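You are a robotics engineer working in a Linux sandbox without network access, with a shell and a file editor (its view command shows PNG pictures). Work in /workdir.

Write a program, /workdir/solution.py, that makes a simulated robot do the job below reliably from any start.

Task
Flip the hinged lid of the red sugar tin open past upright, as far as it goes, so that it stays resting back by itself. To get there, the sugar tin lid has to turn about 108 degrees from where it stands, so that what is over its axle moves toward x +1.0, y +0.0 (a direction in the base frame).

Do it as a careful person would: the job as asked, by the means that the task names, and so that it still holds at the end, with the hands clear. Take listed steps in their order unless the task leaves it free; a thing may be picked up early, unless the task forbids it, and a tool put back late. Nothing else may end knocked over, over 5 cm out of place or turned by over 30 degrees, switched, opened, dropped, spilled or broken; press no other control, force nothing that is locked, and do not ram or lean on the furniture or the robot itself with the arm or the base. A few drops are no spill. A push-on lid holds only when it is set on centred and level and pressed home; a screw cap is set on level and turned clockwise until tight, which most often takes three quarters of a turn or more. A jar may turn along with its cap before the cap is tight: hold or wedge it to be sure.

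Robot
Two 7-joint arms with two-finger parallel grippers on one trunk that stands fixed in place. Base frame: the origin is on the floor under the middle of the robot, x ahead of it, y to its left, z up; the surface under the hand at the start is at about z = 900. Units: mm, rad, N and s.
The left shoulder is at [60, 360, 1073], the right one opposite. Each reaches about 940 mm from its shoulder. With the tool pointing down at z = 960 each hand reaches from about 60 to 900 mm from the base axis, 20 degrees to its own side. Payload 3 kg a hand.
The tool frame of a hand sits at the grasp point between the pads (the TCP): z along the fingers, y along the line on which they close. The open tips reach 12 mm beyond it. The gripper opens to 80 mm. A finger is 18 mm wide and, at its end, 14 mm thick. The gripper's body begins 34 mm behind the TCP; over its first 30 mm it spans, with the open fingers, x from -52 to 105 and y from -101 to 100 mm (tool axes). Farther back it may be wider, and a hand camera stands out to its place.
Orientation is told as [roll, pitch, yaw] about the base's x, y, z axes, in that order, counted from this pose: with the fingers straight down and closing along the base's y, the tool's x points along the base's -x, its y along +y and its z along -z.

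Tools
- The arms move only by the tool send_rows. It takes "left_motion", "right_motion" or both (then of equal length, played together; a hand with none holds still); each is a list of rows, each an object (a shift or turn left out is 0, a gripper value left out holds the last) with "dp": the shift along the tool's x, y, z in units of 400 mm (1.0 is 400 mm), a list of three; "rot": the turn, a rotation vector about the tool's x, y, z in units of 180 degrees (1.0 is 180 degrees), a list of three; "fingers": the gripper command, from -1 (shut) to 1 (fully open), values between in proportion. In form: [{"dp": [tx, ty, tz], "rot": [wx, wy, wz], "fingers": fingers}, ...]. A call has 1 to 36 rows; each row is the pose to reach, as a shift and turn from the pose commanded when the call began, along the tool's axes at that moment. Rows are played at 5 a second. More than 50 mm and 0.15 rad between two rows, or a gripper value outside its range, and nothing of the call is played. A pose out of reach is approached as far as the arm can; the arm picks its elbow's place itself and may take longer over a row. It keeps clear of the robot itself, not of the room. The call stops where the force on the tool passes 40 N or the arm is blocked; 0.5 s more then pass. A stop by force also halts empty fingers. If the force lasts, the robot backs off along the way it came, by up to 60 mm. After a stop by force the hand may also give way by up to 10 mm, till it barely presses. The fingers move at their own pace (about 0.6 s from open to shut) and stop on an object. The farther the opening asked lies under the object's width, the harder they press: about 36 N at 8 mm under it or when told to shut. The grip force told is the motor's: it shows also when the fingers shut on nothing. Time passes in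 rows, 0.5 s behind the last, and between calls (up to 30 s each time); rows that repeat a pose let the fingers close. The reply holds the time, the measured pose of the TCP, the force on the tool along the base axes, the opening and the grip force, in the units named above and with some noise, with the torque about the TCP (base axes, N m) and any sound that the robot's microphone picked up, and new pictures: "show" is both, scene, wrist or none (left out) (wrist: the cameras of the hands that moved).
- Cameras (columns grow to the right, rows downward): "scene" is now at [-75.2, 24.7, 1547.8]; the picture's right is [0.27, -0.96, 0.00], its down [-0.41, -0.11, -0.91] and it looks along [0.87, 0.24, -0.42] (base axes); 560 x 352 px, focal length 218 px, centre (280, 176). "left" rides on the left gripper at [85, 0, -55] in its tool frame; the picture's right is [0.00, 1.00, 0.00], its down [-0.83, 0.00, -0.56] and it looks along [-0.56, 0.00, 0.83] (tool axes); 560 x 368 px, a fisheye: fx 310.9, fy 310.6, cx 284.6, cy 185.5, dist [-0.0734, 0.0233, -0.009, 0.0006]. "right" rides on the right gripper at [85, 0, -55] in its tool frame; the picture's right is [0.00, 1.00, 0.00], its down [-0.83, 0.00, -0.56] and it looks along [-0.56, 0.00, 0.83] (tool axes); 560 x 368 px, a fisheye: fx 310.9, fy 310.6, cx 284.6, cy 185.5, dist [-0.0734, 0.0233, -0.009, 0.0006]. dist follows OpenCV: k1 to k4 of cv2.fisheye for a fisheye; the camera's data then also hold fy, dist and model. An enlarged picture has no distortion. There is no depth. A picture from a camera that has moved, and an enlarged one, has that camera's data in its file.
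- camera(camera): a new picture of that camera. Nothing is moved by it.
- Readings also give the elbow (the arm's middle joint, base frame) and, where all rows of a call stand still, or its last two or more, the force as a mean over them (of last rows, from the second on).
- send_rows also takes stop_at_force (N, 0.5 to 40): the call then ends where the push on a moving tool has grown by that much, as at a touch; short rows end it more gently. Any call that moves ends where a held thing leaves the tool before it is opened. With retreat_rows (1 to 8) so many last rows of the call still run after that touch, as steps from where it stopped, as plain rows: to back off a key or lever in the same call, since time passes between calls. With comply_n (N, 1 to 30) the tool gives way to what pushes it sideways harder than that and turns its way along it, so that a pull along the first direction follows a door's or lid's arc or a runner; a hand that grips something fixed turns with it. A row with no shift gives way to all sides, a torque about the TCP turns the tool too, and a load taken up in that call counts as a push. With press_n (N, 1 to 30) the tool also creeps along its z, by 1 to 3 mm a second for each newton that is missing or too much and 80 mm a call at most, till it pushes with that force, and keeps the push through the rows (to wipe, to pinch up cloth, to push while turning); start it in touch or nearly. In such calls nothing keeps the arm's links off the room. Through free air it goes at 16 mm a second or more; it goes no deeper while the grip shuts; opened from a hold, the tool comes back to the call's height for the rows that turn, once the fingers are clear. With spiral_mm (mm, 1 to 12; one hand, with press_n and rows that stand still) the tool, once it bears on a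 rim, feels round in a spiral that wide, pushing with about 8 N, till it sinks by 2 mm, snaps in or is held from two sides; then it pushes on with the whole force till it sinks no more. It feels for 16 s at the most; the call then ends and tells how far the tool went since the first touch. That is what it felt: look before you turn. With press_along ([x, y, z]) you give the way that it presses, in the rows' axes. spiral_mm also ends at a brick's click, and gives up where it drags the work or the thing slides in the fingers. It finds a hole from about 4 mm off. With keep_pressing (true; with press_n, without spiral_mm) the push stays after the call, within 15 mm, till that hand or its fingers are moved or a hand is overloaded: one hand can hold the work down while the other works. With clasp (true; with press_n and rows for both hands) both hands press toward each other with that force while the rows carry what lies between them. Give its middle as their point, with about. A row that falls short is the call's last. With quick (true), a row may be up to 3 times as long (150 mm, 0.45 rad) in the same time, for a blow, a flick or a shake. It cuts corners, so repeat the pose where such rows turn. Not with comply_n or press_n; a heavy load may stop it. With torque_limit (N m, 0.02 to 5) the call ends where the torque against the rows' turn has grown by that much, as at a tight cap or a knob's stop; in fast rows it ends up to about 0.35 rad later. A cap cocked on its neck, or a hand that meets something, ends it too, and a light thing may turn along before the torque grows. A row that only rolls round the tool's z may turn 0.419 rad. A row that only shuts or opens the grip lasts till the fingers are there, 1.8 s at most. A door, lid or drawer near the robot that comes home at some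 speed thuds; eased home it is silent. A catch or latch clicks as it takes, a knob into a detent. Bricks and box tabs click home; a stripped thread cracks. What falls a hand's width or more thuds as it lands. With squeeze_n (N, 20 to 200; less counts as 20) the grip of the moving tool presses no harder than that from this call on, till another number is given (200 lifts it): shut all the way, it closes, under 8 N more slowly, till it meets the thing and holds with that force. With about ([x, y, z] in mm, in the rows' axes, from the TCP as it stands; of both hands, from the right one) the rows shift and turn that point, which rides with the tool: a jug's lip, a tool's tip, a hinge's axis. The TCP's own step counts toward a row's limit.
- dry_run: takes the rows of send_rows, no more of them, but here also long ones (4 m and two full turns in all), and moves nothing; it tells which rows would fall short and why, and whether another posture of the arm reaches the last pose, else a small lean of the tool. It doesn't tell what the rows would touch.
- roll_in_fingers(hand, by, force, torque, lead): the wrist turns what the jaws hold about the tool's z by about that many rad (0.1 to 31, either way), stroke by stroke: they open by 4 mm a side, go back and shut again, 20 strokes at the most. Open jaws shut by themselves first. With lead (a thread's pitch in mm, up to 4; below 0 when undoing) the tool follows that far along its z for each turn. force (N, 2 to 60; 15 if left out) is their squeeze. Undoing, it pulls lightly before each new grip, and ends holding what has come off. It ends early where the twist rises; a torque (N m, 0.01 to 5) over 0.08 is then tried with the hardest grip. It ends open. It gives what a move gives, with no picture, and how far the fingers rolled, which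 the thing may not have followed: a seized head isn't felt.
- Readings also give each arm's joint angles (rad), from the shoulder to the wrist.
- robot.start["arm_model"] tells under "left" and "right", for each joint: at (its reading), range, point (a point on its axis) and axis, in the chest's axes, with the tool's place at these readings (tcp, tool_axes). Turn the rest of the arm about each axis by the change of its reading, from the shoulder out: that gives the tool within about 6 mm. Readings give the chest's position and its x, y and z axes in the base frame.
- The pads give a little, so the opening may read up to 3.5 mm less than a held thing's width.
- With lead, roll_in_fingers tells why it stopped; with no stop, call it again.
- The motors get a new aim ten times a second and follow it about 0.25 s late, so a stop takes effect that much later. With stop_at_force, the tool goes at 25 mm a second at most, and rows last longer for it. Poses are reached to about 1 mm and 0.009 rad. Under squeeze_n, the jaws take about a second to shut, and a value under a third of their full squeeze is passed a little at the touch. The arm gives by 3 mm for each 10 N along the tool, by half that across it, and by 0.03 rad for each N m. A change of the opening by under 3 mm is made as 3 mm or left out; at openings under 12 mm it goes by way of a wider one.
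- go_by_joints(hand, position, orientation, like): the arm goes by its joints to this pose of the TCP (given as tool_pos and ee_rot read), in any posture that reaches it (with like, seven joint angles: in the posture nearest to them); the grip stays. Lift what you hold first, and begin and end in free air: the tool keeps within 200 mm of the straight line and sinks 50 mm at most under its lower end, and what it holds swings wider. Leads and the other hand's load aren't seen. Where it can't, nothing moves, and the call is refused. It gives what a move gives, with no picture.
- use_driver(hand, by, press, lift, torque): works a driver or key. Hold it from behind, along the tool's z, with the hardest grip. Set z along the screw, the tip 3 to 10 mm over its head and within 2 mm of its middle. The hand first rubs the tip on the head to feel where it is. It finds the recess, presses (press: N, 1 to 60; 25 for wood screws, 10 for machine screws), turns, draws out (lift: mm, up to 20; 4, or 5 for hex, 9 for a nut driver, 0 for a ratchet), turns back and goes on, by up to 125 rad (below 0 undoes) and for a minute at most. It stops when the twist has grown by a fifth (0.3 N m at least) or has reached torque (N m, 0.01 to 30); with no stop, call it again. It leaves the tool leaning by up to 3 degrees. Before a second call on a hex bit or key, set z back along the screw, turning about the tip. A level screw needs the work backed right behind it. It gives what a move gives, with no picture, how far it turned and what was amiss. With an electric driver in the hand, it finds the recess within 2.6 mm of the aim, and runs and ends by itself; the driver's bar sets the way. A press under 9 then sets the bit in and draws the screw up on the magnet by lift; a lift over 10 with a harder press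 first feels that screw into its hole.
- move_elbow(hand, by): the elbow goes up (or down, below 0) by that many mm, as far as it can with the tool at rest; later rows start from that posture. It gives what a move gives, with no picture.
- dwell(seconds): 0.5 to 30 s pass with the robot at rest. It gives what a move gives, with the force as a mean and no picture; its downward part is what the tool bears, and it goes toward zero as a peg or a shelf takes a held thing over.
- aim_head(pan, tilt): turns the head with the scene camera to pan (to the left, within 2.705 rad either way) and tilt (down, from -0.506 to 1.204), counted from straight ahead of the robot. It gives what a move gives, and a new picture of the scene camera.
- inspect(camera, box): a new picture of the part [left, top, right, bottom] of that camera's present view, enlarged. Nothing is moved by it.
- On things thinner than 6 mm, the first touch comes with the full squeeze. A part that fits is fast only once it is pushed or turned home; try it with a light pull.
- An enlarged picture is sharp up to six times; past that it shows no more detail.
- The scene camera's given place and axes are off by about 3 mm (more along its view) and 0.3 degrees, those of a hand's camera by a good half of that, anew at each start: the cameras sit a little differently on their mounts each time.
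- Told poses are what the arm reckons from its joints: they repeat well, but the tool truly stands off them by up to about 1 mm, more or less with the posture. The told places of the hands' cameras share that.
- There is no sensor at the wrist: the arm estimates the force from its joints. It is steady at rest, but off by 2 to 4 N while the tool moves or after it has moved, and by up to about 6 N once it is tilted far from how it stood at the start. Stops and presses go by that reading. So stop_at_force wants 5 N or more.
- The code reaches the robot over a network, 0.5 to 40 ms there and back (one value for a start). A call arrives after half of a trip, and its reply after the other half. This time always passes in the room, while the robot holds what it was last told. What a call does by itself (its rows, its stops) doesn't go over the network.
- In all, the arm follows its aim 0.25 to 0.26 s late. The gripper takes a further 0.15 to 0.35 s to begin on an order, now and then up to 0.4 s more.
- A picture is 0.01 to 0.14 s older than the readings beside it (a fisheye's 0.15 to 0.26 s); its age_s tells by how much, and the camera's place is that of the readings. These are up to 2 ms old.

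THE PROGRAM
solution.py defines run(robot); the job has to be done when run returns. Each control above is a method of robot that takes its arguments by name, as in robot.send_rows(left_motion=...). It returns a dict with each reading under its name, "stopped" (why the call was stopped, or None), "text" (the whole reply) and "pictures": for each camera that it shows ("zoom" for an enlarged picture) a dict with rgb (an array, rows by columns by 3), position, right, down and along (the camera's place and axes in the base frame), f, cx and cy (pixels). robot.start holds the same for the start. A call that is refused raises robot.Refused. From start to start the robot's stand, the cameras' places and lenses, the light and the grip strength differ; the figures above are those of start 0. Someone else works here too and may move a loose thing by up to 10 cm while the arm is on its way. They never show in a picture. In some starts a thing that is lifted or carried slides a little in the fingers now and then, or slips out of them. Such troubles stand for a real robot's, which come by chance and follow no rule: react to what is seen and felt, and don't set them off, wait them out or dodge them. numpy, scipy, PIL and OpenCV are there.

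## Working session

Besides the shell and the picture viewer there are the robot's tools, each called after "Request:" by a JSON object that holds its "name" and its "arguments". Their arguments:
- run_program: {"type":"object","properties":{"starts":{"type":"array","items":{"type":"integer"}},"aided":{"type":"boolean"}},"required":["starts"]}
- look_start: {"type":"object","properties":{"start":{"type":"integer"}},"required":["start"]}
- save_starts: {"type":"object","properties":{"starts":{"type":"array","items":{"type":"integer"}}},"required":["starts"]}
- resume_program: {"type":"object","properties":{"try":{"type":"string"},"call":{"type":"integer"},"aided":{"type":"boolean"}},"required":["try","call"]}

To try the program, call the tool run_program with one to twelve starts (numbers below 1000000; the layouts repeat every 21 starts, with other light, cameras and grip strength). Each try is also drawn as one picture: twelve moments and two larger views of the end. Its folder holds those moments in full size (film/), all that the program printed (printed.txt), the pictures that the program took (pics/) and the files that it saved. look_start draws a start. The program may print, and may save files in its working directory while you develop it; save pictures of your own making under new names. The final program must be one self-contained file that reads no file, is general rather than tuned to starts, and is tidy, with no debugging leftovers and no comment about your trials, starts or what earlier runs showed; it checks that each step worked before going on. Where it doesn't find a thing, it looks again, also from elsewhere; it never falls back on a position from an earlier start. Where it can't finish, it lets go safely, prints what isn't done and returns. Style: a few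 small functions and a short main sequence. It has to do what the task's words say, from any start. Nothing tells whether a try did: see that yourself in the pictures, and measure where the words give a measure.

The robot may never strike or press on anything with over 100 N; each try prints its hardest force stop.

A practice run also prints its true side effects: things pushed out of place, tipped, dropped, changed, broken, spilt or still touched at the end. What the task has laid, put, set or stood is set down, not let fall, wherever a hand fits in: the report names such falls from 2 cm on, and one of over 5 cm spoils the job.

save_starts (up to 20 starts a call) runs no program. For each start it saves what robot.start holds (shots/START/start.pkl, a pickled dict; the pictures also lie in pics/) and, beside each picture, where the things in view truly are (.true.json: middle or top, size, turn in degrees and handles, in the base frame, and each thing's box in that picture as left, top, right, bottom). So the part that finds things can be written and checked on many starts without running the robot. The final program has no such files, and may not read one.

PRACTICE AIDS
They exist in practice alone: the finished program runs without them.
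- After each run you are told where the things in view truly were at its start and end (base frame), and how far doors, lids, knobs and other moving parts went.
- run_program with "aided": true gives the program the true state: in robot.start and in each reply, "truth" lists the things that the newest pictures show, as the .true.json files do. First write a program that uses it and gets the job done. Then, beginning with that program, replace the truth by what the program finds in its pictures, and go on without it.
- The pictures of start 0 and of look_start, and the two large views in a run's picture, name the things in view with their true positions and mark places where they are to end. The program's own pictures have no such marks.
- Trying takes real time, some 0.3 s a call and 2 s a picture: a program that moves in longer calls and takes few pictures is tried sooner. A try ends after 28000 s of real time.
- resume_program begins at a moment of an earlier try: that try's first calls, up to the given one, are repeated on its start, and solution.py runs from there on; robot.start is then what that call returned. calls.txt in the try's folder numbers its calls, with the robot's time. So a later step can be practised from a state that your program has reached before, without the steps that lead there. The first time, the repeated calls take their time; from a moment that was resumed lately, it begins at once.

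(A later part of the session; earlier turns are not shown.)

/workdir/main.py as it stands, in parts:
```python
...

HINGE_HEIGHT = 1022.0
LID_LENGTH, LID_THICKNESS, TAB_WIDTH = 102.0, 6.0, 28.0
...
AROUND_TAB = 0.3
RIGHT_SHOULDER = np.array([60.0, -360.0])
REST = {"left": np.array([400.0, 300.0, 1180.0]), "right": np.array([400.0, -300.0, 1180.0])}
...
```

Request:
{"name": "run_program", "arguments": {"starts": [31,32,33,34,35,36,37,39], "aided": true}}

```text
start 31: the program ran to its end; ended at 136 s after 88 calls; force stops 0; side effects: none; picture: runs/022_start31/film.png
truly, at the start (base frame, mm): sugar tin lid middle [549.0, -50.0, 1025.0], turned to -0.0 degrees (shut 0.0, open 110.0); sugar tin middle [550.0, -50.0, 960.0], turned -90.0 degrees
truly, at the end (base frame, mm): sugar tin lid middle [622.0, -55.0, 1070.0], turned to 109.7 degrees (shut 0.0, open 110.0); sugar tin middle [551.0, -54.0, 960.0], turned -91.0 degrees; fork middle [881.0, 157.0, 982.0], turned 117.0 degrees; fork middle [896.0, 179.0, 973.0], turned 96.0 degrees; wooden fork middle [902.0, 26.0, 1029.0], turned 88.0 degrees; nylon scraper middle [891.0, 10.0, 1011.0], turned 73.0 degrees; fork middle [910.0, 143.0, 999.0], turned -18.0 degrees; fork middle [910.0, 190.0, 984.0], turned 90.0 degrees; plastic cooking spoon middle [925.0, 38.0, 1047.0], turned 101.0 degrees; spoon middle [907.0, 195.0, 995.0], turned 44.0 degrees; fork middle [924.0, 102.0, 999.0], turned -83.0 degrees; fork middle [923.0, 214.0, 996.0], turned 90.0 degrees; cutlery drainer middle [918.0, 160.0, 969.0], turned -90.0 degrees; tongs arm middle [876.0, -61.0, 996.0], turned to 0.2 degrees (shut 0.0, open 18.0); spoon middle [945.0, 118.0, 997.0], turned -54.0 degrees; kitchen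 tongs middle [904.0, -68.0, 1020.0], turned 167.0 degrees
truly, parts that move: sugar tin lid turns from 0 (shut) to 110 (open) degrees: -0 at the start, -0 to 110 on the way, 109.7 at the end; tongs arm turns from 0 (shut) to 18 (open) degrees: 0.2 at the start, 0.2 to 0.2 on the way, 0.2 at the end; washer start button slides from 0 (shut) to 2 (open) mm: -0 at the start, -0 to -0 on the way, -0 at the end; washer spin speed button slides from 0 (shut) to 2 (open) mm: -0 at the start, -0 to -0 on the way, -0 at the end; washer extra rinse button slides from 0 (shut) to 2 (open) mm: -0 at the start, -0 to -0 on the way, -0 at the end; washer temperature button slides from 0 (shut) to 2 (open) mm: -0 at the start, -0 to -0 on the way, -0 at the end; tongs lock ring slides from 0 (shut) to 6 (open) mm: 0 at the start, 0 to 0 on the way, 0 at the end
scenario 31 ('fake', 1, 70, 0) 0.0
t12 est 0.0 true -0.0 [601, -50, 1022] tilt 0 sc 0.93
  [send_rows] ["stopped in row 6 (right hand): the force on the tool changed by as much as was asked; the commanded pose now lies on the row's line, as far along as the tool got"]
Trouble: the right hand was stopped: stopped in row 6 (right hand): the force on the tool changed by as much as was asked; the commanded pose now lies on the row's line, as far along as the tool got
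  [move_elbow] ['left hand out of reach, approached as far as the arm can: row 1']
  [move_elbow] ['right hand out of reach, approached as far as the arm can: row 1']
t47 est 0.0 true -0.0 [603, -49, 1022] tilt 0 sc 0.94
t55 est 0.0 true -0.0 [603, -49, 1022] tilt 0 sc 0.76
  pin [-3.9, 0.4, 32.0] [5.5, -1.4, -1.3] elbow z 1314.9
t87 est 10.1 true 10.2 [603, -50, 1022] tilt 0 sc 0.88
t92 est 39.4 true 38.7 [601, -51, 1022] tilt 0 sc 0.75
t100 est 37.9 true 38.0 [602, -51, 1022] tilt 0 sc 1.23
t110 est 75.2 true 77.4 [601, -53, 1023] tilt 1 sc 0.71
t118 est 76.8 true 76.5 [602, -53, 1022] tilt 0 sc 1.04
t127 est 110.9 true 110.0 [604, -55, 1022] tilt 1 sc 0.77
t135 est 110.0 true 109.7 [602, -55, 1022] tilt 0 sc 1.31
Done: the lid rests open at 110 degrees.

start 32: the program ran to its end; ended at 143 s after 93 calls; force stops 0; side effects: none; picture: runs/022_start32/film.png
truly, at the start (base frame, mm): sugar tin lid middle [549.0, 0.0, 1025.0], turned to -0.0 degrees (shut 0.0, open 110.0); sugar tin middle [550.0, 0.0, 960.0], turned -90.0 degrees
truly, at the end (base frame, mm): sugar tin lid middle [626.0, 4.0, 1070.0], turned to 109.5 degrees (shut 0.0, open 110.0); sugar tin middle [555.0, 5.0, 960.0], turned -90.0 degrees; fork middle [881.0, 207.0, 982.0], turned 117.0 degrees; fork middle [896.0, 229.0, 973.0], turned 96.0 degrees; wooden fork middle [902.0, 76.0, 1029.0], turned 88.0 degrees; fork middle [910.0, 193.0, 999.0], turned -18.0 degrees; nylon scraper middle [891.0, 60.0, 1011.0], turned 73.0 degrees; fork middle [910.0, 240.0, 984.0], turned 90.0 degrees; plastic cooking spoon middle [925.0, 88.0, 1047.0], turned 101.0 degrees; spoon middle [907.0, 245.0, 995.0], turned 44.0 degrees; fork middle [924.0, 152.0, 999.0],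 turned -83.0 degrees; cutlery drainer middle [918.0, 210.0, 969.0], turned -90.0 degrees; tongs arm middle [876.0, -11.0, 996.0], turned to 0.2 degrees (shut 0.0, open 18.0); spoon middle [945.0, 168.0, 997.0], turned -54.0 degrees; kitchen tongs middle [904.0, -18.0, 1020.0], turned 167.0 degrees; spoon middle [957.0, 175.0, 1006.0], turned -29.0 degrees
truly, parts that move: sugar tin lid turns from 0 (shut) to 110 (open) degrees: -0 at the start, -0 to 110 on the way, 109.5 at the end; tongs arm turns from 0 (shut) to 18 (open) degrees: 0.2 at the start, 0.2 to 0.2 on the way, 0.2 at the end; washer start button slides from 0 (shut) to 2 (open) mm: -0 at the start, -0 to -0 on the way, -0 at the end; dishwasher auto button slides from 0 (shut) to 2 (open) mm: -0 at the start, -0 to -0 on the way, -0 at the end; dishwasher eco button slides from 0 (shut) to 2 (open) mm: -0 at the start, -0 to -0 on the way, -0 at the end; dishwasher intensive button slides from 0 (shut) to 2 (open) mm: -0 at the start, -0 to -0 on the way, -0 at the end; dishwasher power button slides from 0 (shut) to 2 (open) mm: -0 at the start, -0 to -0 on the way, -0 at the end; dishwasher quick button slides from 0 (shut) to 2 (open) mm: -0 at the start, -0 to -0 on the way, -0 at the end
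scenario 32 ('fake', 2, -30, 20) 0.0
t12 est 0.0 true -0.0 [601, 0, 1022] tilt 0 sc 0.94
t19 est 0.0 true -0.0 [601, 0, 1022] tilt 0 sc 0.81
Trouble: the fingers missed the tab
  [move_elbow] ['left hand out of reach, approached as far as the arm can: row 1']
  [move_elbow] ['right hand out of reach, approached as far as the arm can: row 1']
t53 est 0.0 true -0.0 [601, 0, 1022] tilt 0 sc 0.94
t60 est 0.1 true -0.0 [601, 0, 1022] tilt 0 sc 0.81
  pin [-1.6, 0.9, 34.7] [3.1, -1.0, 0.9] elbow z 1332.9
t93 est 10.4 true 10.4 [602, 1, 1022] tilt 0 sc 0.81
t98 est 37.9 true 38.3 [600, 2, 1022] tilt 0 sc 0.70
t106 est 37.9 true 38.2 [601, 1, 1022] tilt 0 sc 0.81
t115 est 72.5 true 75.2 [602, 3, 1023] tilt 1 sc 0.58
t125 est 75.2 true 75.1 [604, 3, 1022] tilt 0 sc 1.03
t135 est 110.6 true 110.0 [608, 4, 1022] tilt 1 sc 0.85
t143 est 110.0 true 109.5 [606, 4, 1022] tilt 0 sc 0.93
Done: the lid rests open at 110 degrees.

start 33: the program ran to its end; ended at 107 s after 74 calls; force stops 0; side effects: none; picture: runs/022_start33/film.png
truly, at the start (base frame, mm): sugar tin lid middle [599.0, 0.0, 1025.0], turned to -0.0 degrees (shut 0.0, open 110.0); sugar tin middle [600.0, 0.0, 960.0], turned -90.0 degrees
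truly, at the end (base frame, mm): sugar tin lid middle [675.0, -8.0, 1070.0], turned to 109.3 degrees (shut 0.0, open 110.0); sugar tin middle [604.0, -8.0, 960.0], turned -90.0 degrees; fork middle [931.0, 207.0, 982.0], turned 117.0 degrees; fork middle [946.0, 229.0, 973.0], turned 96.0 degrees; wooden fork middle [952.0, 76.0, 1029.0], turned 88.0 degrees; nylon scraper middle [941.0, 59.0, 1011.0], turned 73.0 degrees; fork middle [960.0, 193.0, 999.0], turned -18.0 degrees; plastic cooking spoon middle [975.0, 87.0, 1047.0], turned 101.0 degrees; fork middle [960.0, 240.0, 984.0], turned 90.0 degrees; spoon middle [957.0, 245.0, 995.0], turned 44.0 degrees; fork middle [974.0, 152.0, 999.0], turned -83.0 degrees; fork middle [973.0, 264.0, 996.0], turned 90.0 degrees; tongs arm middle [926.0, -11.0, 996.0], turned to 0.2 degrees (shut 0.0, open 18.0); cutlery drainer middle [968.0, 210.0, 969.0], turned -90.0 degrees; spoon middle [995.0, 168.0, 997.0], turned -54.0 degrees; kitchen tongs middle [954.0, -18.0, 1020.0], turned 167.0 degrees
truly, parts that move: sugar tin lid turns from 0 (shut) to 110 (open) degrees: -0 at the start, -0 to 110 on the way, 109.3 at the end; washer start button slides from 0 (shut) to 2 (open) mm: -0 at the start, -0 to -0 on the way, -0 at the end; washer spin speed button slides from 0 (shut) to 2 (open) mm: -0 at the start, -0 to -0 on the way, -0 at the end; washer extra rinse button slides from 0 (shut) to 2 (open) mm: -0 at the start, -0 to -0 on the way, -0 at the end; dishwasher eco button slides from 0 (shut) to 2 (open) mm: -0 at the start, -0 to -0 on the way, -0 at the end; washer temperature button slides from 0 (shut) to 2 (open) mm: -0 at the start, -0 to -0 on the way, -0 at the end; dishwasher auto button slides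 from 0 (shut) to 2 (open) mm: -0 at the start, -0 to -0 on the way, -0 at the end; dishwasher intensive button slides from 0 (shut) to 2 (open) mm: -0 at the start, -0 to -0 on the way, -0 at the end
scenario 33 ('search', -70, 70) 0.0
t12 est 0.0 true -0.0 [651, 0, 1022] tilt 0 sc 0.96
t18 est 0.0 true -0.0 [651, 0, 1022] tilt 0 sc 0.94
t25 est 0.0 true -0.0 [651, 0, 1022] tilt 0 sc 0.82
  pin [-3.2, 1.0, 35.9] [2.7, 0.6, -3.4] elbow z 1315.8
t59 est 7.4 true 10.2 [651, -2, 1022] tilt 0 sc 0.81
t64 est 35.7 true 37.5 [651, -3, 1022] tilt 0 sc 0.72
t71 est 37.9 true 38.1 [651, -3, 1022] tilt 0 sc 0.73
t81 est 73.6 true 73.2 [653, -5, 1022] tilt 0 sc 0.71
t89 est 73.1 true 73.1 [653, -5, 1022] tilt 0 sc 0.84
t99 est 111.6 true 110.0 [657, -8, 1022] tilt 1 sc 1.01
t107 est 109.5 true 109.3 [655, -8, 1022] tilt 0 sc 0.95
Done: the lid rests open at 109 degrees.

start 34: the program ran to its end; ended at 146 s after 92 calls; force stops 0; side effects: none; picture: runs/022_start34/film.png
truly, at the start (base frame, mm): sugar tin lid middle [549.0, -50.0, 1025.0], turned to -0.0 degrees (shut 0.0, open 110.0); sugar tin middle [550.0, -50.0, 960.0], turned -90.0 degrees
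truly, at the end (base frame, mm): sugar tin lid middle [626.0, -52.0, 1070.0], turned to 109.5 degrees (shut 0.0, open 110.0); sugar tin middle [555.0, -52.0, 960.0], turned -90.0 degrees; fork middle [881.0, 157.0, 982.0], turned 117.0 degrees; fork middle [896.0, 179.0, 973.0], turned 96.0 degrees; wooden fork middle [902.0, 26.0, 1029.0], turned 88.0 degrees; nylon scraper middle [891.0, 9.0, 1011.0], turned 73.0 degrees; fork middle [910.0, 143.0, 999.0], turned -18.0 degrees; fork middle [910.0, 190.0, 984.0], turned 90.0 degrees; plastic cooking spoon middle [925.0, 37.0, 1047.0], turned 101.0 degrees; spoon middle [907.0, 195.0, 995.0], turned 44.0 degrees; fork middle [924.0, 102.0, 999.0], turned -83.0 degrees; cutlery drainer middle [918.0, 160.0, 969.0], turned -90.0 degrees; tongs arm middle [876.0, -61.0, 996.0], turned to 0.2 degrees (shut 0.0, open 18.0); spoon middle [945.0, 118.0, 997.0], turned -54.0 degrees; kitchen tongs middle [904.0, -68.0, 1020.0], turned 167.0 degrees; spoon middle [957.0, 125.0, 1006.0], turned -29.0 degrees
truly, parts that move: sugar tin lid turns from 0 (shut) to 110 (open) degrees: -0 at the start, -0 to 110 on the way, 109.5 at the end; tongs arm turns from 0 (shut) to 18 (open) degrees: 0.2 at the start, 0.2 to 0.2 on the way, 0.2 at the end; dishwasher quick button slides from 0 (shut) to 2 (open) mm: -0 at the start, -0 to -0 on the way, -0 at the end; dishwasher intensive button slides from 0 (shut) to 2 (open) mm: -0 at the start, -0 to -0 on the way, -0 at the end; dishwasher auto button slides from 0 (shut) to 2 (open) mm: -0 at the start, -0 to -0 on the way, -0 at the end; dishwasher eco button slides from 0 (shut) to 2 (open) mm: -0 at the start, -0 to -0 on the way, -0 at the end; dishwasher power button slides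 from 0 (shut) to 2 (open) mm: -0 at the start, -0 to -0 on the way, -0 at the end; dishwasher delay button slides from 0 (shut) to 2 (open) mm: -0 at the start, -0 to -0 on the way, -0 at the end
scenario 34 ('fake', 1, 0, -70) 0.0
t13 est 0.0 true -0.0 [601, -50, 1022] tilt 0 sc 0.92
t21 est 0.1 true -0.0 [601, -50, 1022] tilt 0 sc 0.74
Trouble: the tin has been moved
  [move_elbow] ['left hand out of reach, approached as far as the arm can: row 1']
  [move_elbow] ['right hand out of reach, approached as far as the arm can: row 1']
t50 est 0.0 true -0.0 [601, -50, 1022] tilt 0 sc 0.94
t58 est 0.0 true -0.0 [601, -50, 1022] tilt 0 sc 0.80
  pin [-4.1, -1.2, 33.9] [1.5, -3.1, -1.2] elbow z 1314.9
t92 est 7.3 true 9.9 [601, -50, 1022] tilt 0 sc 0.82
t98 est 35.4 true 37.7 [600, -49, 1022] tilt 0 sc 0.67
t108 est 36.8 true 37.0 [600, -51, 1022] tilt 0 sc 1.24
t117 est 74.2 true 73.9 [600, -50, 1022] tilt 0 sc 0.70
t128 est 73.9 true 73.9 [601, -51, 1022] tilt 0 sc 1.04
t137 est 110.4 true 110.0 [605, -52, 1022] tilt 0 sc 0.76
t146 est 110.0 true 109.5 [606, -52, 1022] tilt 0 sc 0.95
Done: the lid rests open at 110 degrees.

start 35: the program ran to its end; ended at 106 s after 68 calls; force stops 0; side effects: none; picture: runs/022_start35/film.png
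truly, at the start (base frame, mm): sugar tin lid middle [549.0, 0.0, 1025.0], turned to -0.0 degrees (shut 0.0, open 110.0); sugar tin middle [550.0, 0.0, 960.0], turned -90.0 degrees
truly, at the end (base frame, mm): sugar tin lid middle [670.0, 1.0, 1070.0], turned to 109.5 degrees (shut 0.0, open 110.0); sugar tin middle [599.0, 0.0, 960.0], turned -90.0 degrees; fork middle [881.0, 207.0, 982.0], turned 117.0 degrees; fork middle [896.0, 229.0, 973.0], turned 96.0 degrees; wooden fork middle [902.0, 76.0, 1029.0], turned 88.0 degrees; fork middle [910.0, 193.0, 999.0], turned -18.0 degrees; nylon scraper middle [891.0, 60.0, 1011.0], turned 73.0 degrees; plastic cooking spoon middle [925.0, 88.0, 1047.0], turned 101.0 degrees; fork middle [910.0, 240.0, 984.0], turned 90.0 degrees; spoon middle [907.0, 245.0, 995.0], turned 44.0 degrees; fork middle [924.0, 152.0, 999.0], turned -83.0 degrees; fork middle [923.0, 264.0, 996.0], turned 90.0 degrees; cutlery drainer middle [918.0, 210.0, 969.0], turned -90.0 degrees; fork middle [931.0, 262.0, 997.0], turned 86.0 degrees; tongs arm middle [876.0, -11.0, 996.0], turned to 0.2 degrees (shut 0.0, open 18.0); spoon middle [945.0, 168.0, 997.0], turned -54.0 degrees
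truly, parts that move: sugar tin lid turns from 0 (shut) to 110 (open) degrees: -0 at the start, -0 to 110 on the way, 109.5 at the end; tongs arm turns from 0 (shut) to 18 (open) degrees: 0.2 at the start, 0.2 to 0.2 on the way, 0.2 at the end; dishwasher auto button slides from 0 (shut) to 2 (open) mm: -0 at the start, -0 to -0 on the way, -0 at the end; dishwasher eco button slides from 0 (shut) to 2 (open) mm: -0 at the start, -0 to -0 on the way, -0 at the end; dishwasher intensive button slides from 0 (shut) to 2 (open) mm: -0 at the start, -0 to -0 on the way, -0 at the end; dishwasher power button slides from 0 (shut) to 2 (open) mm: -0 at the start, -0 to -0 on the way, -0 at the end; dishwasher quick button slides from 0 (shut) to 2 (open) mm: -0 at the start, -0 to -0 on the way, -0 at the end; tongs lock ring slides from 0 (shut) to 6 (open) mm: 0 at the start, 0 to 0 on the way, 0 at the end
scenario 35 ('fake', 2, 40, 0) 0.0
t12 est 0.0 true -0.0 [601, 0, 1022] tilt 0 sc 0.94
t20 est 0.1 true -0.0 [601, 0, 1022] tilt 0 sc 0.80
  pin [-8.7, 1.1, 30.5] [8.0, 0.3, -3.6] elbow z 1316.0
t53 est 7.5 true 9.8 [642, -1, 1022] tilt 0 sc 0.86
t58 est 38.5 true 38.6 [641, 0, 1022] tilt 0 sc 0.67
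t68 est 38.1 true 38.1 [642, 0, 1022] tilt 0 sc 1.11
t77 est 73.2 true 75.5 [644, 0, 1023] tilt 0 sc 0.61
t88 est 75.6 true 75.3 [645, 1, 1022] tilt 0 sc 0.85
t98 est 111.5 true 110.0 [650, 0, 1022] tilt 0 sc 0.91
t106 est 110.1 true 109.5 [650, 1, 1022] tilt 0 sc 0.95
Done: the lid rests open at 110 degrees.

start 36: the program ran to its end; ended at 144 s after 91 calls; force stops 0; side effects: none; picture: runs/022_start36/film.png
truly, at the start (base frame, mm): sugar tin lid middle [549.0, -50.0, 1025.0], turned to -0.0 degrees (shut 0.0, open 110.0); sugar tin middle [550.0, -50.0, 960.0], turned -90.0 degrees; fork middle [881.0, 157.0, 982.0], turned 117.0 degrees
truly, at the end (base frame, mm): sugar tin lid middle [626.0, -53.0, 1070.0], turned to 109.7 degrees (shut 0.0, open 110.0); sugar tin middle [555.0, -53.0, 960.0], turned -90.0 degrees; fork middle [881.0, 157.0, 982.0], turned 117.0 degrees; fork middle [896.0, 179.0, 973.0], turned 96.0 degrees; wooden fork middle [902.0, 26.0, 1029.0], turned 88.0 degrees; dishwasher auto button middle [388.0, -63.0, 783.0], slid to -0.0 (shut 0.0, open 2.0); nylon scraper middle [891.0, 10.0, 1011.0], turned 73.0 degrees; fork middle [910.0, 143.0, 999.0], turned -18.0 degrees; fork middle [910.0, 190.0, 984.0], turned 90.0 degrees; plastic cooking spoon middle [925.0, 38.0, 1047.0], turned 101.0 degrees; spoon middle [907.0, 195.0, 995.0], turned 44.0 degrees; fork middle [924.0, 102.0, 999.0], turned -83.0 degrees; fork middle [923.0, 214.0, 996.0], turned 90.0 degrees; cutlery drainer middle [918.0, 160.0, 969.0], turned -90.0 degrees; tongs arm middle [876.0, -61.0, 996.0], turned to 0.2 degrees (shut 0.0, open 18.0); spoon middle [945.0, 118.0, 997.0], turned -54.0 degrees
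truly, parts that move: sugar tin lid turns from 0 (shut) to 110 (open) degrees: -0 at the start, -0 to 110 on the way, 109.7 at the end; tongs arm turns from 0 (shut) to 18 (open) degrees: 0.2 at the start, 0.2 to 0.2 on the way, 0.2 at the end; dishwasher auto button slides from 0 (shut) to 2 (open) mm: -0 at the start, -0 to -0 on the way, -0 at the end; dishwasher eco button slides from 0 (shut) to 2 (open) mm: -0 at the start, -0 to -0 on the way, -0 at the end; dishwasher intensive button slides from 0 (shut) to 2 (open) mm: -0 at the start, -0 to -0 on the way, -0 at the end; dishwasher power button slides from 0 (shut) to 2 (open) mm: -0 at the start, -0 to -0 on the way, -0 at the end; dishwasher quick button slides from 0 (shut) to 2 (open) mm: -0 at the start, -0 to -0 on the way, -0 at the end; dishwasher delay button slides from 0 (shut) to 2 (open) mm: -0 at the start, -0 to -0 on the way, -0 at the end
scenario 36 ('fake', 1, -90, 0) 0.0
t12 est 0.0 true -0.0 [601, -50, 1022] tilt 0 sc 0.94
t21 est 0.3 true -0.0 [601, -50, 1022] tilt 0 sc 0.97
Trouble: the tin has been moved
  [move_elbow] ['left hand out of reach, approached as far as the arm can: row 1']
  [move_elbow] ['right hand out of reach, approached as far as the arm can: row 1']
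t51 est 0.0 true -0.0 [601, -50, 1022] tilt 0 sc 0.94
t59 est 0.2 true -0.0 [601, -50, 1022] tilt 0 sc 0.79
  pin [-7.0, 2.5, 34.2] [4.4, 0.5, -3.1] elbow z 1324.2
t91 est 9.5 true 9.8 [601, -51, 1022] tilt 0 sc 0.84
t96 est 36.2 true 38.3 [600, -50, 1022] tilt 0 sc 0.66
t106 est 37.8 true 37.9 [601, -51, 1022] tilt 0 sc 1.25
t115 est 71.6 true 73.4 [603, -53, 1022] tilt 0 sc 0.60
t126 est 73.0 true 72.8 [604, -51, 1022] tilt 0 sc 1.02
t135 est 110.4 true 110.0 [607, -53, 1022] tilt 1 sc 0.76
t144 est 110.1 true 109.7 [606, -53, 1022] tilt 0 sc 0.94
Done: the lid rests open at 110 degrees.

start 37: the program ran to its end; ended at 146 s after 93 calls; force stops 0; side effects: none; picture: runs/022_start37/film.png
truly, at the start (base frame, mm): sugar tin lid middle [549.0, 0.0, 1025.0], turned to -0.0 degrees (shut 0.0, open 110.0); sugar tin middle [550.0, 0.0, 960.0], turned -90.0 degrees
truly, at the end (base frame, mm): sugar tin lid middle [633.0, 1.0, 1070.0], turned to 109.8 degrees (shut 0.0, open 110.0); sugar tin middle [562.0, 3.0, 960.0], turned -91.0 degrees; fork middle [881.0, 207.0, 982.0], turned 117.0 degrees; fork middle [896.0, 229.0, 973.0], turned 96.0 degrees; wooden fork middle [902.0, 76.0, 1029.0], turned 88.0 degrees; fork middle [910.0, 193.0, 999.0], turned -18.0 degrees; nylon scraper middle [891.0, 59.0, 1011.0], turned 73.0 degrees; fork middle [910.0, 240.0, 984.0], turned 90.0 degrees; plastic cooking spoon middle [925.0, 87.0, 1047.0], turned 101.0 degrees; spoon middle [907.0, 245.0, 995.0], turned 44.0 degrees; fork middle [924.0, 152.0, 999.0], turned -83.0 degrees; fork middle [923.0, 264.0, 996.0], turned 90.0 degrees; cutlery drainer middle [918.0, 210.0, 969.0], turned -90.0 degrees; tongs arm middle [876.0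, -11.0, 996.0], turned to 0.2 degrees (shut 0.0, open 18.0); spoon middle [945.0, 168.0, 997.0], turned -54.0 degrees; spoon middle [957.0, 175.0, 1006.0], turned -29.0 degrees
truly, parts that move: sugar tin lid turns from 0 (shut) to 110 (open) degrees: -0 at the start, -0 to 110 on the way, 109.8 at the end; tongs arm turns from 0 (shut) to 18 (open) degrees: 0.2 at the start, 0.2 to 0.2 on the way, 0.2 at the end; dishwasher auto button slides from 0 (shut) to 2 (open) mm: -0 at the start, -0 to -0 on the way, -0 at the end; dishwasher eco button slides from 0 (shut) to 2 (open) mm: -0 at the start, -0 to -0 on the way, -0 at the end; dishwasher intensive button slides from 0 (shut) to 2 (open) mm: -0 at the start, -0 to -0 on the way, -0 at the end; dishwasher power button slides from 0 (shut) to 2 (open) mm: -0 at the start, -0 to -0 on the way, -0 at the end; dishwasher quick button slides from 0 (shut) to 2 (open) mm: -0 at the start, -0 to -0 on the way, -0 at the end; dishwasher start button slides from 0 (shut) to 2 (open) mm: -0 at the start, -0 to -0 on the way, -0 at the end
scenario 37 ('fake', 2, 0, 30) 0.0
t13 est 0.0 true -0.0 [601, 0, 1022] tilt 0 sc 0.94
t20 est 0.1 true -0.0 [601, 0, 1022] tilt 0 sc 0.81
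Trouble: the fingers missed the tab
  [move_elbow] ['left hand out of reach, approached as far as the arm can: row 1']
  [move_elbow] ['right hand out of reach, approached as far as the arm can: row 1']
t54 est 0.0 true -0.0 [611, 0, 1022] tilt 0 sc 0.94
t62 est 0.0 true -0.0 [611, 0, 1022] tilt 0 sc 0.80
  pin [-6.6, 4.3, 35.4] [6.1, 3.4, -2.9] elbow z 1333.0
t94 est 9.3 true 10.0 [610, 0, 1022] tilt 0 sc 0.86
t98 est 38.5 true 38.2 [609, 0, 1022] tilt 0 sc 0.67
t109 est 37.8 true 37.9 [610, 1, 1022] tilt 0 sc 1.29
t118 est 71.8 true 74.6 [612, 1, 1022] tilt 0 sc 0.57
t128 est 74.8 true 74.6 [612, 1, 1022] tilt 0 sc 0.87
t138 est 110.6 true 110.0 [614, 2, 1022] tilt 1 sc 0.92
t146 est 110.0 true 109.8 [613, 2, 1022] tilt 0 sc 1.25
Done: the lid rests open at 110 degrees.

start 39: the program ran to its end; ended at 152 s after 95 calls; force stops 0; side effects: none; picture: runs/022_start39/film.png
truly, at the start (base frame, mm): sugar tin lid middle [549.0, 0.0, 1025.0], turned to -0.0 degrees (shut 0.0, open 110.0); sugar tin middle [550.0, 0.0, 960.0], turned -90.0 degrees
truly, at the end (base frame, mm): sugar tin lid middle [619.0, -3.0, 1070.0], turned to 109.4 degrees (shut 0.0, open 110.0); sugar tin middle [548.0, -3.0, 960.0], turned -90.0 degrees; fork middle [881.0, 207.0, 982.0], turned 117.0 degrees; fork middle [896.0, 229.0, 973.0], turned 96.0 degrees; wooden fork middle [902.0, 76.0, 1029.0], turned 88.0 degrees; fork middle [910.0, 193.0, 999.0], turned -18.0 degrees; nylon scraper middle [891.0, 60.0, 1011.0], turned 73.0 degrees; fork middle [910.0, 240.0, 984.0], turned 90.0 degrees; plastic cooking spoon middle [925.0, 88.0, 1047.0], turned 101.0 degrees; spoon middle [907.0, 245.0, 995.0], turned 44.0 degrees; fork middle [924.0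, 152.0, 999.0], turned -83.0 degrees; fork middle [923.0, 264.0, 996.0], turned 90.0 degrees; cutlery drainer middle [918.0, 210.0, 969.0], turned -90.0 degrees; tongs arm middle [876.0, -11.0, 996.0], turned to 0.2 degrees (shut 0.0, open 18.0); spoon middle [945.0, 168.0, 997.0], turned -54.0 degrees; kitchen tongs middle [904.0, -18.0, 1020.0], turned 167.0 degrees
truly, parts that move: sugar tin lid turns from 0 (shut) to 110 (open) degrees: -0 at the start, -0 to 110 on the way, 109.4 at the end; tongs arm turns from 0 (shut) to 18 (open) degrees: 0.2 at the start, 0.2 to 0.2 on the way, 0.2 at the end; dishwasher auto button slides from 0 (shut) to 2 (open) mm: -0 at the start, -0 to -0 on the way, -0 at the end; dishwasher eco button slides from 0 (shut) to 2 (open) mm: -0 at the start, -0 to -0 on the way, -0 at the end; dishwasher intensive button slides from 0 (shut) to 2 (open) mm: -0 at the start, -0 to -0 on the way, -0 at the end; dishwasher power button slides from 0 (shut) to 2 (open) mm: -0 at the start, -0 to -0 on the way, -0 at the end; dishwasher quick button slides from 0 (shut) to 2 (open) mm: -0 at the start, -0 to -0 on the way, -0 at the end; tongs lock ring slides from 0 (shut) to 6 (open) mm: 0 at the start, 0 to 0 on the way, 0 at the end
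scenario 39 ('blind',) 0.0
t13 est 0.0 true -0.0 [601, 0, 1022] tilt 0 sc 0.94
t20 est 0.2 true -0.0 [601, 0, 1022] tilt 0 sc 0.81
  pin [-7.9, 2.2, 33.3] [3.8, -0.6, -1.1] elbow z 1339.0
t53 est 10.0 true 10.1 [600, 0, 1022] tilt 0 sc 0.84
t58 est 39.1 true 38.8 [596, 0, 1022] tilt 0 sc 0.68
t67 est 37.9 true 37.9 [597, 0, 1022] tilt 0 sc 0.83
Trouble: injected
  [move_elbow] ['left hand out of reach, approached as far as the arm can: row 1']
  [move_elbow] ['right hand out of reach, approached as far as the arm can: row 1']
t109 est 37.9 true 38.0 [597, 0, 1022] tilt 0 sc 0.76
t113 est 37.8 true 38.0 [597, 0, 1022] tilt 0 sc 1.30
t123 est 73.9 true 76.4 [596, -2, 1023] tilt 1 sc 0.58
t134 est 76.0 true 76.0 [596, -2, 1022] tilt 0 sc 1.02
t144 est 110.9 true 110.0 [600, -3, 1022] tilt 1 sc 0.85
t152 est 109.7 true 109.4 [599, -3, 1022] tilt 0 sc 0.97
Done: the lid rests open at 110 degrees.
```

```bash
cd /workdir && python - <<'EOF'
s=open('main.py').read()
old=s[s.index("HINGE_HEIGHT = 1022.0"):s.index("RIGHT_SHOULDER =")]
new='''COUNTER_HEIGHT = 900.0
HINGE_HEIGHT = COUNTER_HEIGHT + 122.0
LID_LENGTH, LID_THICKNESS, TAB_WIDTH = 102.0, 6.0, 28.0
LATCHED, NEARLY_SHUT, OPEN, PAST_STOP = 2.0, 12.0, 108.0, 113.0  # lid angles
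CATCH_TURN, STROKE = 10.0, 44.0  # turn that frees the catch, longest turn with one grip
PIN_FORCE = 34.5  # N
STANDOFF = 35.0  # distance from the tab for the last look before pinching
AROUND_TAB = 0.3  # finger command that clears the tab on both sides
'''
open('main.py','w').write(s.replace(old,new))
EOF
cp main.py solution.py && python -m pyflakes solution.py 2>/dev/null; python -c "import solution; print('ok')"; sed -n 14,36p solution.py
```

```text
ok

# The tin's frame lies in the middle of the hinge: x away from the tab, y along the hinge.
# tilt turns the whole tin about the hinge, angle only the lid, both in the opening sense.
Tin = namedtuple("Tin", "x y z yaw tilt angle")
View = namedtuple("View", "eye focal outlines not_red")

COUNTER_HEIGHT = 900.0
HINGE_HEIGHT = COUNTER_HEIGHT + 122.0
LID_LENGTH, LID_THICKNESS, TAB_WIDTH = 102.0, 6.0, 28.0
LATCHED, NEARLY_SHUT, OPEN, PAST_STOP = 2.0, 12.0, 108.0, 113.0  # lid angles
CATCH_TURN, STROKE = 10.0, 44.0  # turn that frees the catch, longest turn with one grip
PIN_FORCE = 34.5  # N
STANDOFF = 35.0  # distance from the tab for the last look before pinching
AROUND_TAB = 0.3  # finger command that clears the tab on both sides
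RIGHT_SHOULDER = np.array([60.0, -360.0])
REST = {"left": np.array([400.0, 300.0, 1180.0]), "right": np.array([400.0, -300.0, 1180.0])}
HEAD_AIMS = [(0.0, 0.7), (0.5, 0.7), (-0.5, 0.7), (0.0, 1.0), (0.0, 0.4)]


class Trouble(Exception):
    """A step did not work."""
```

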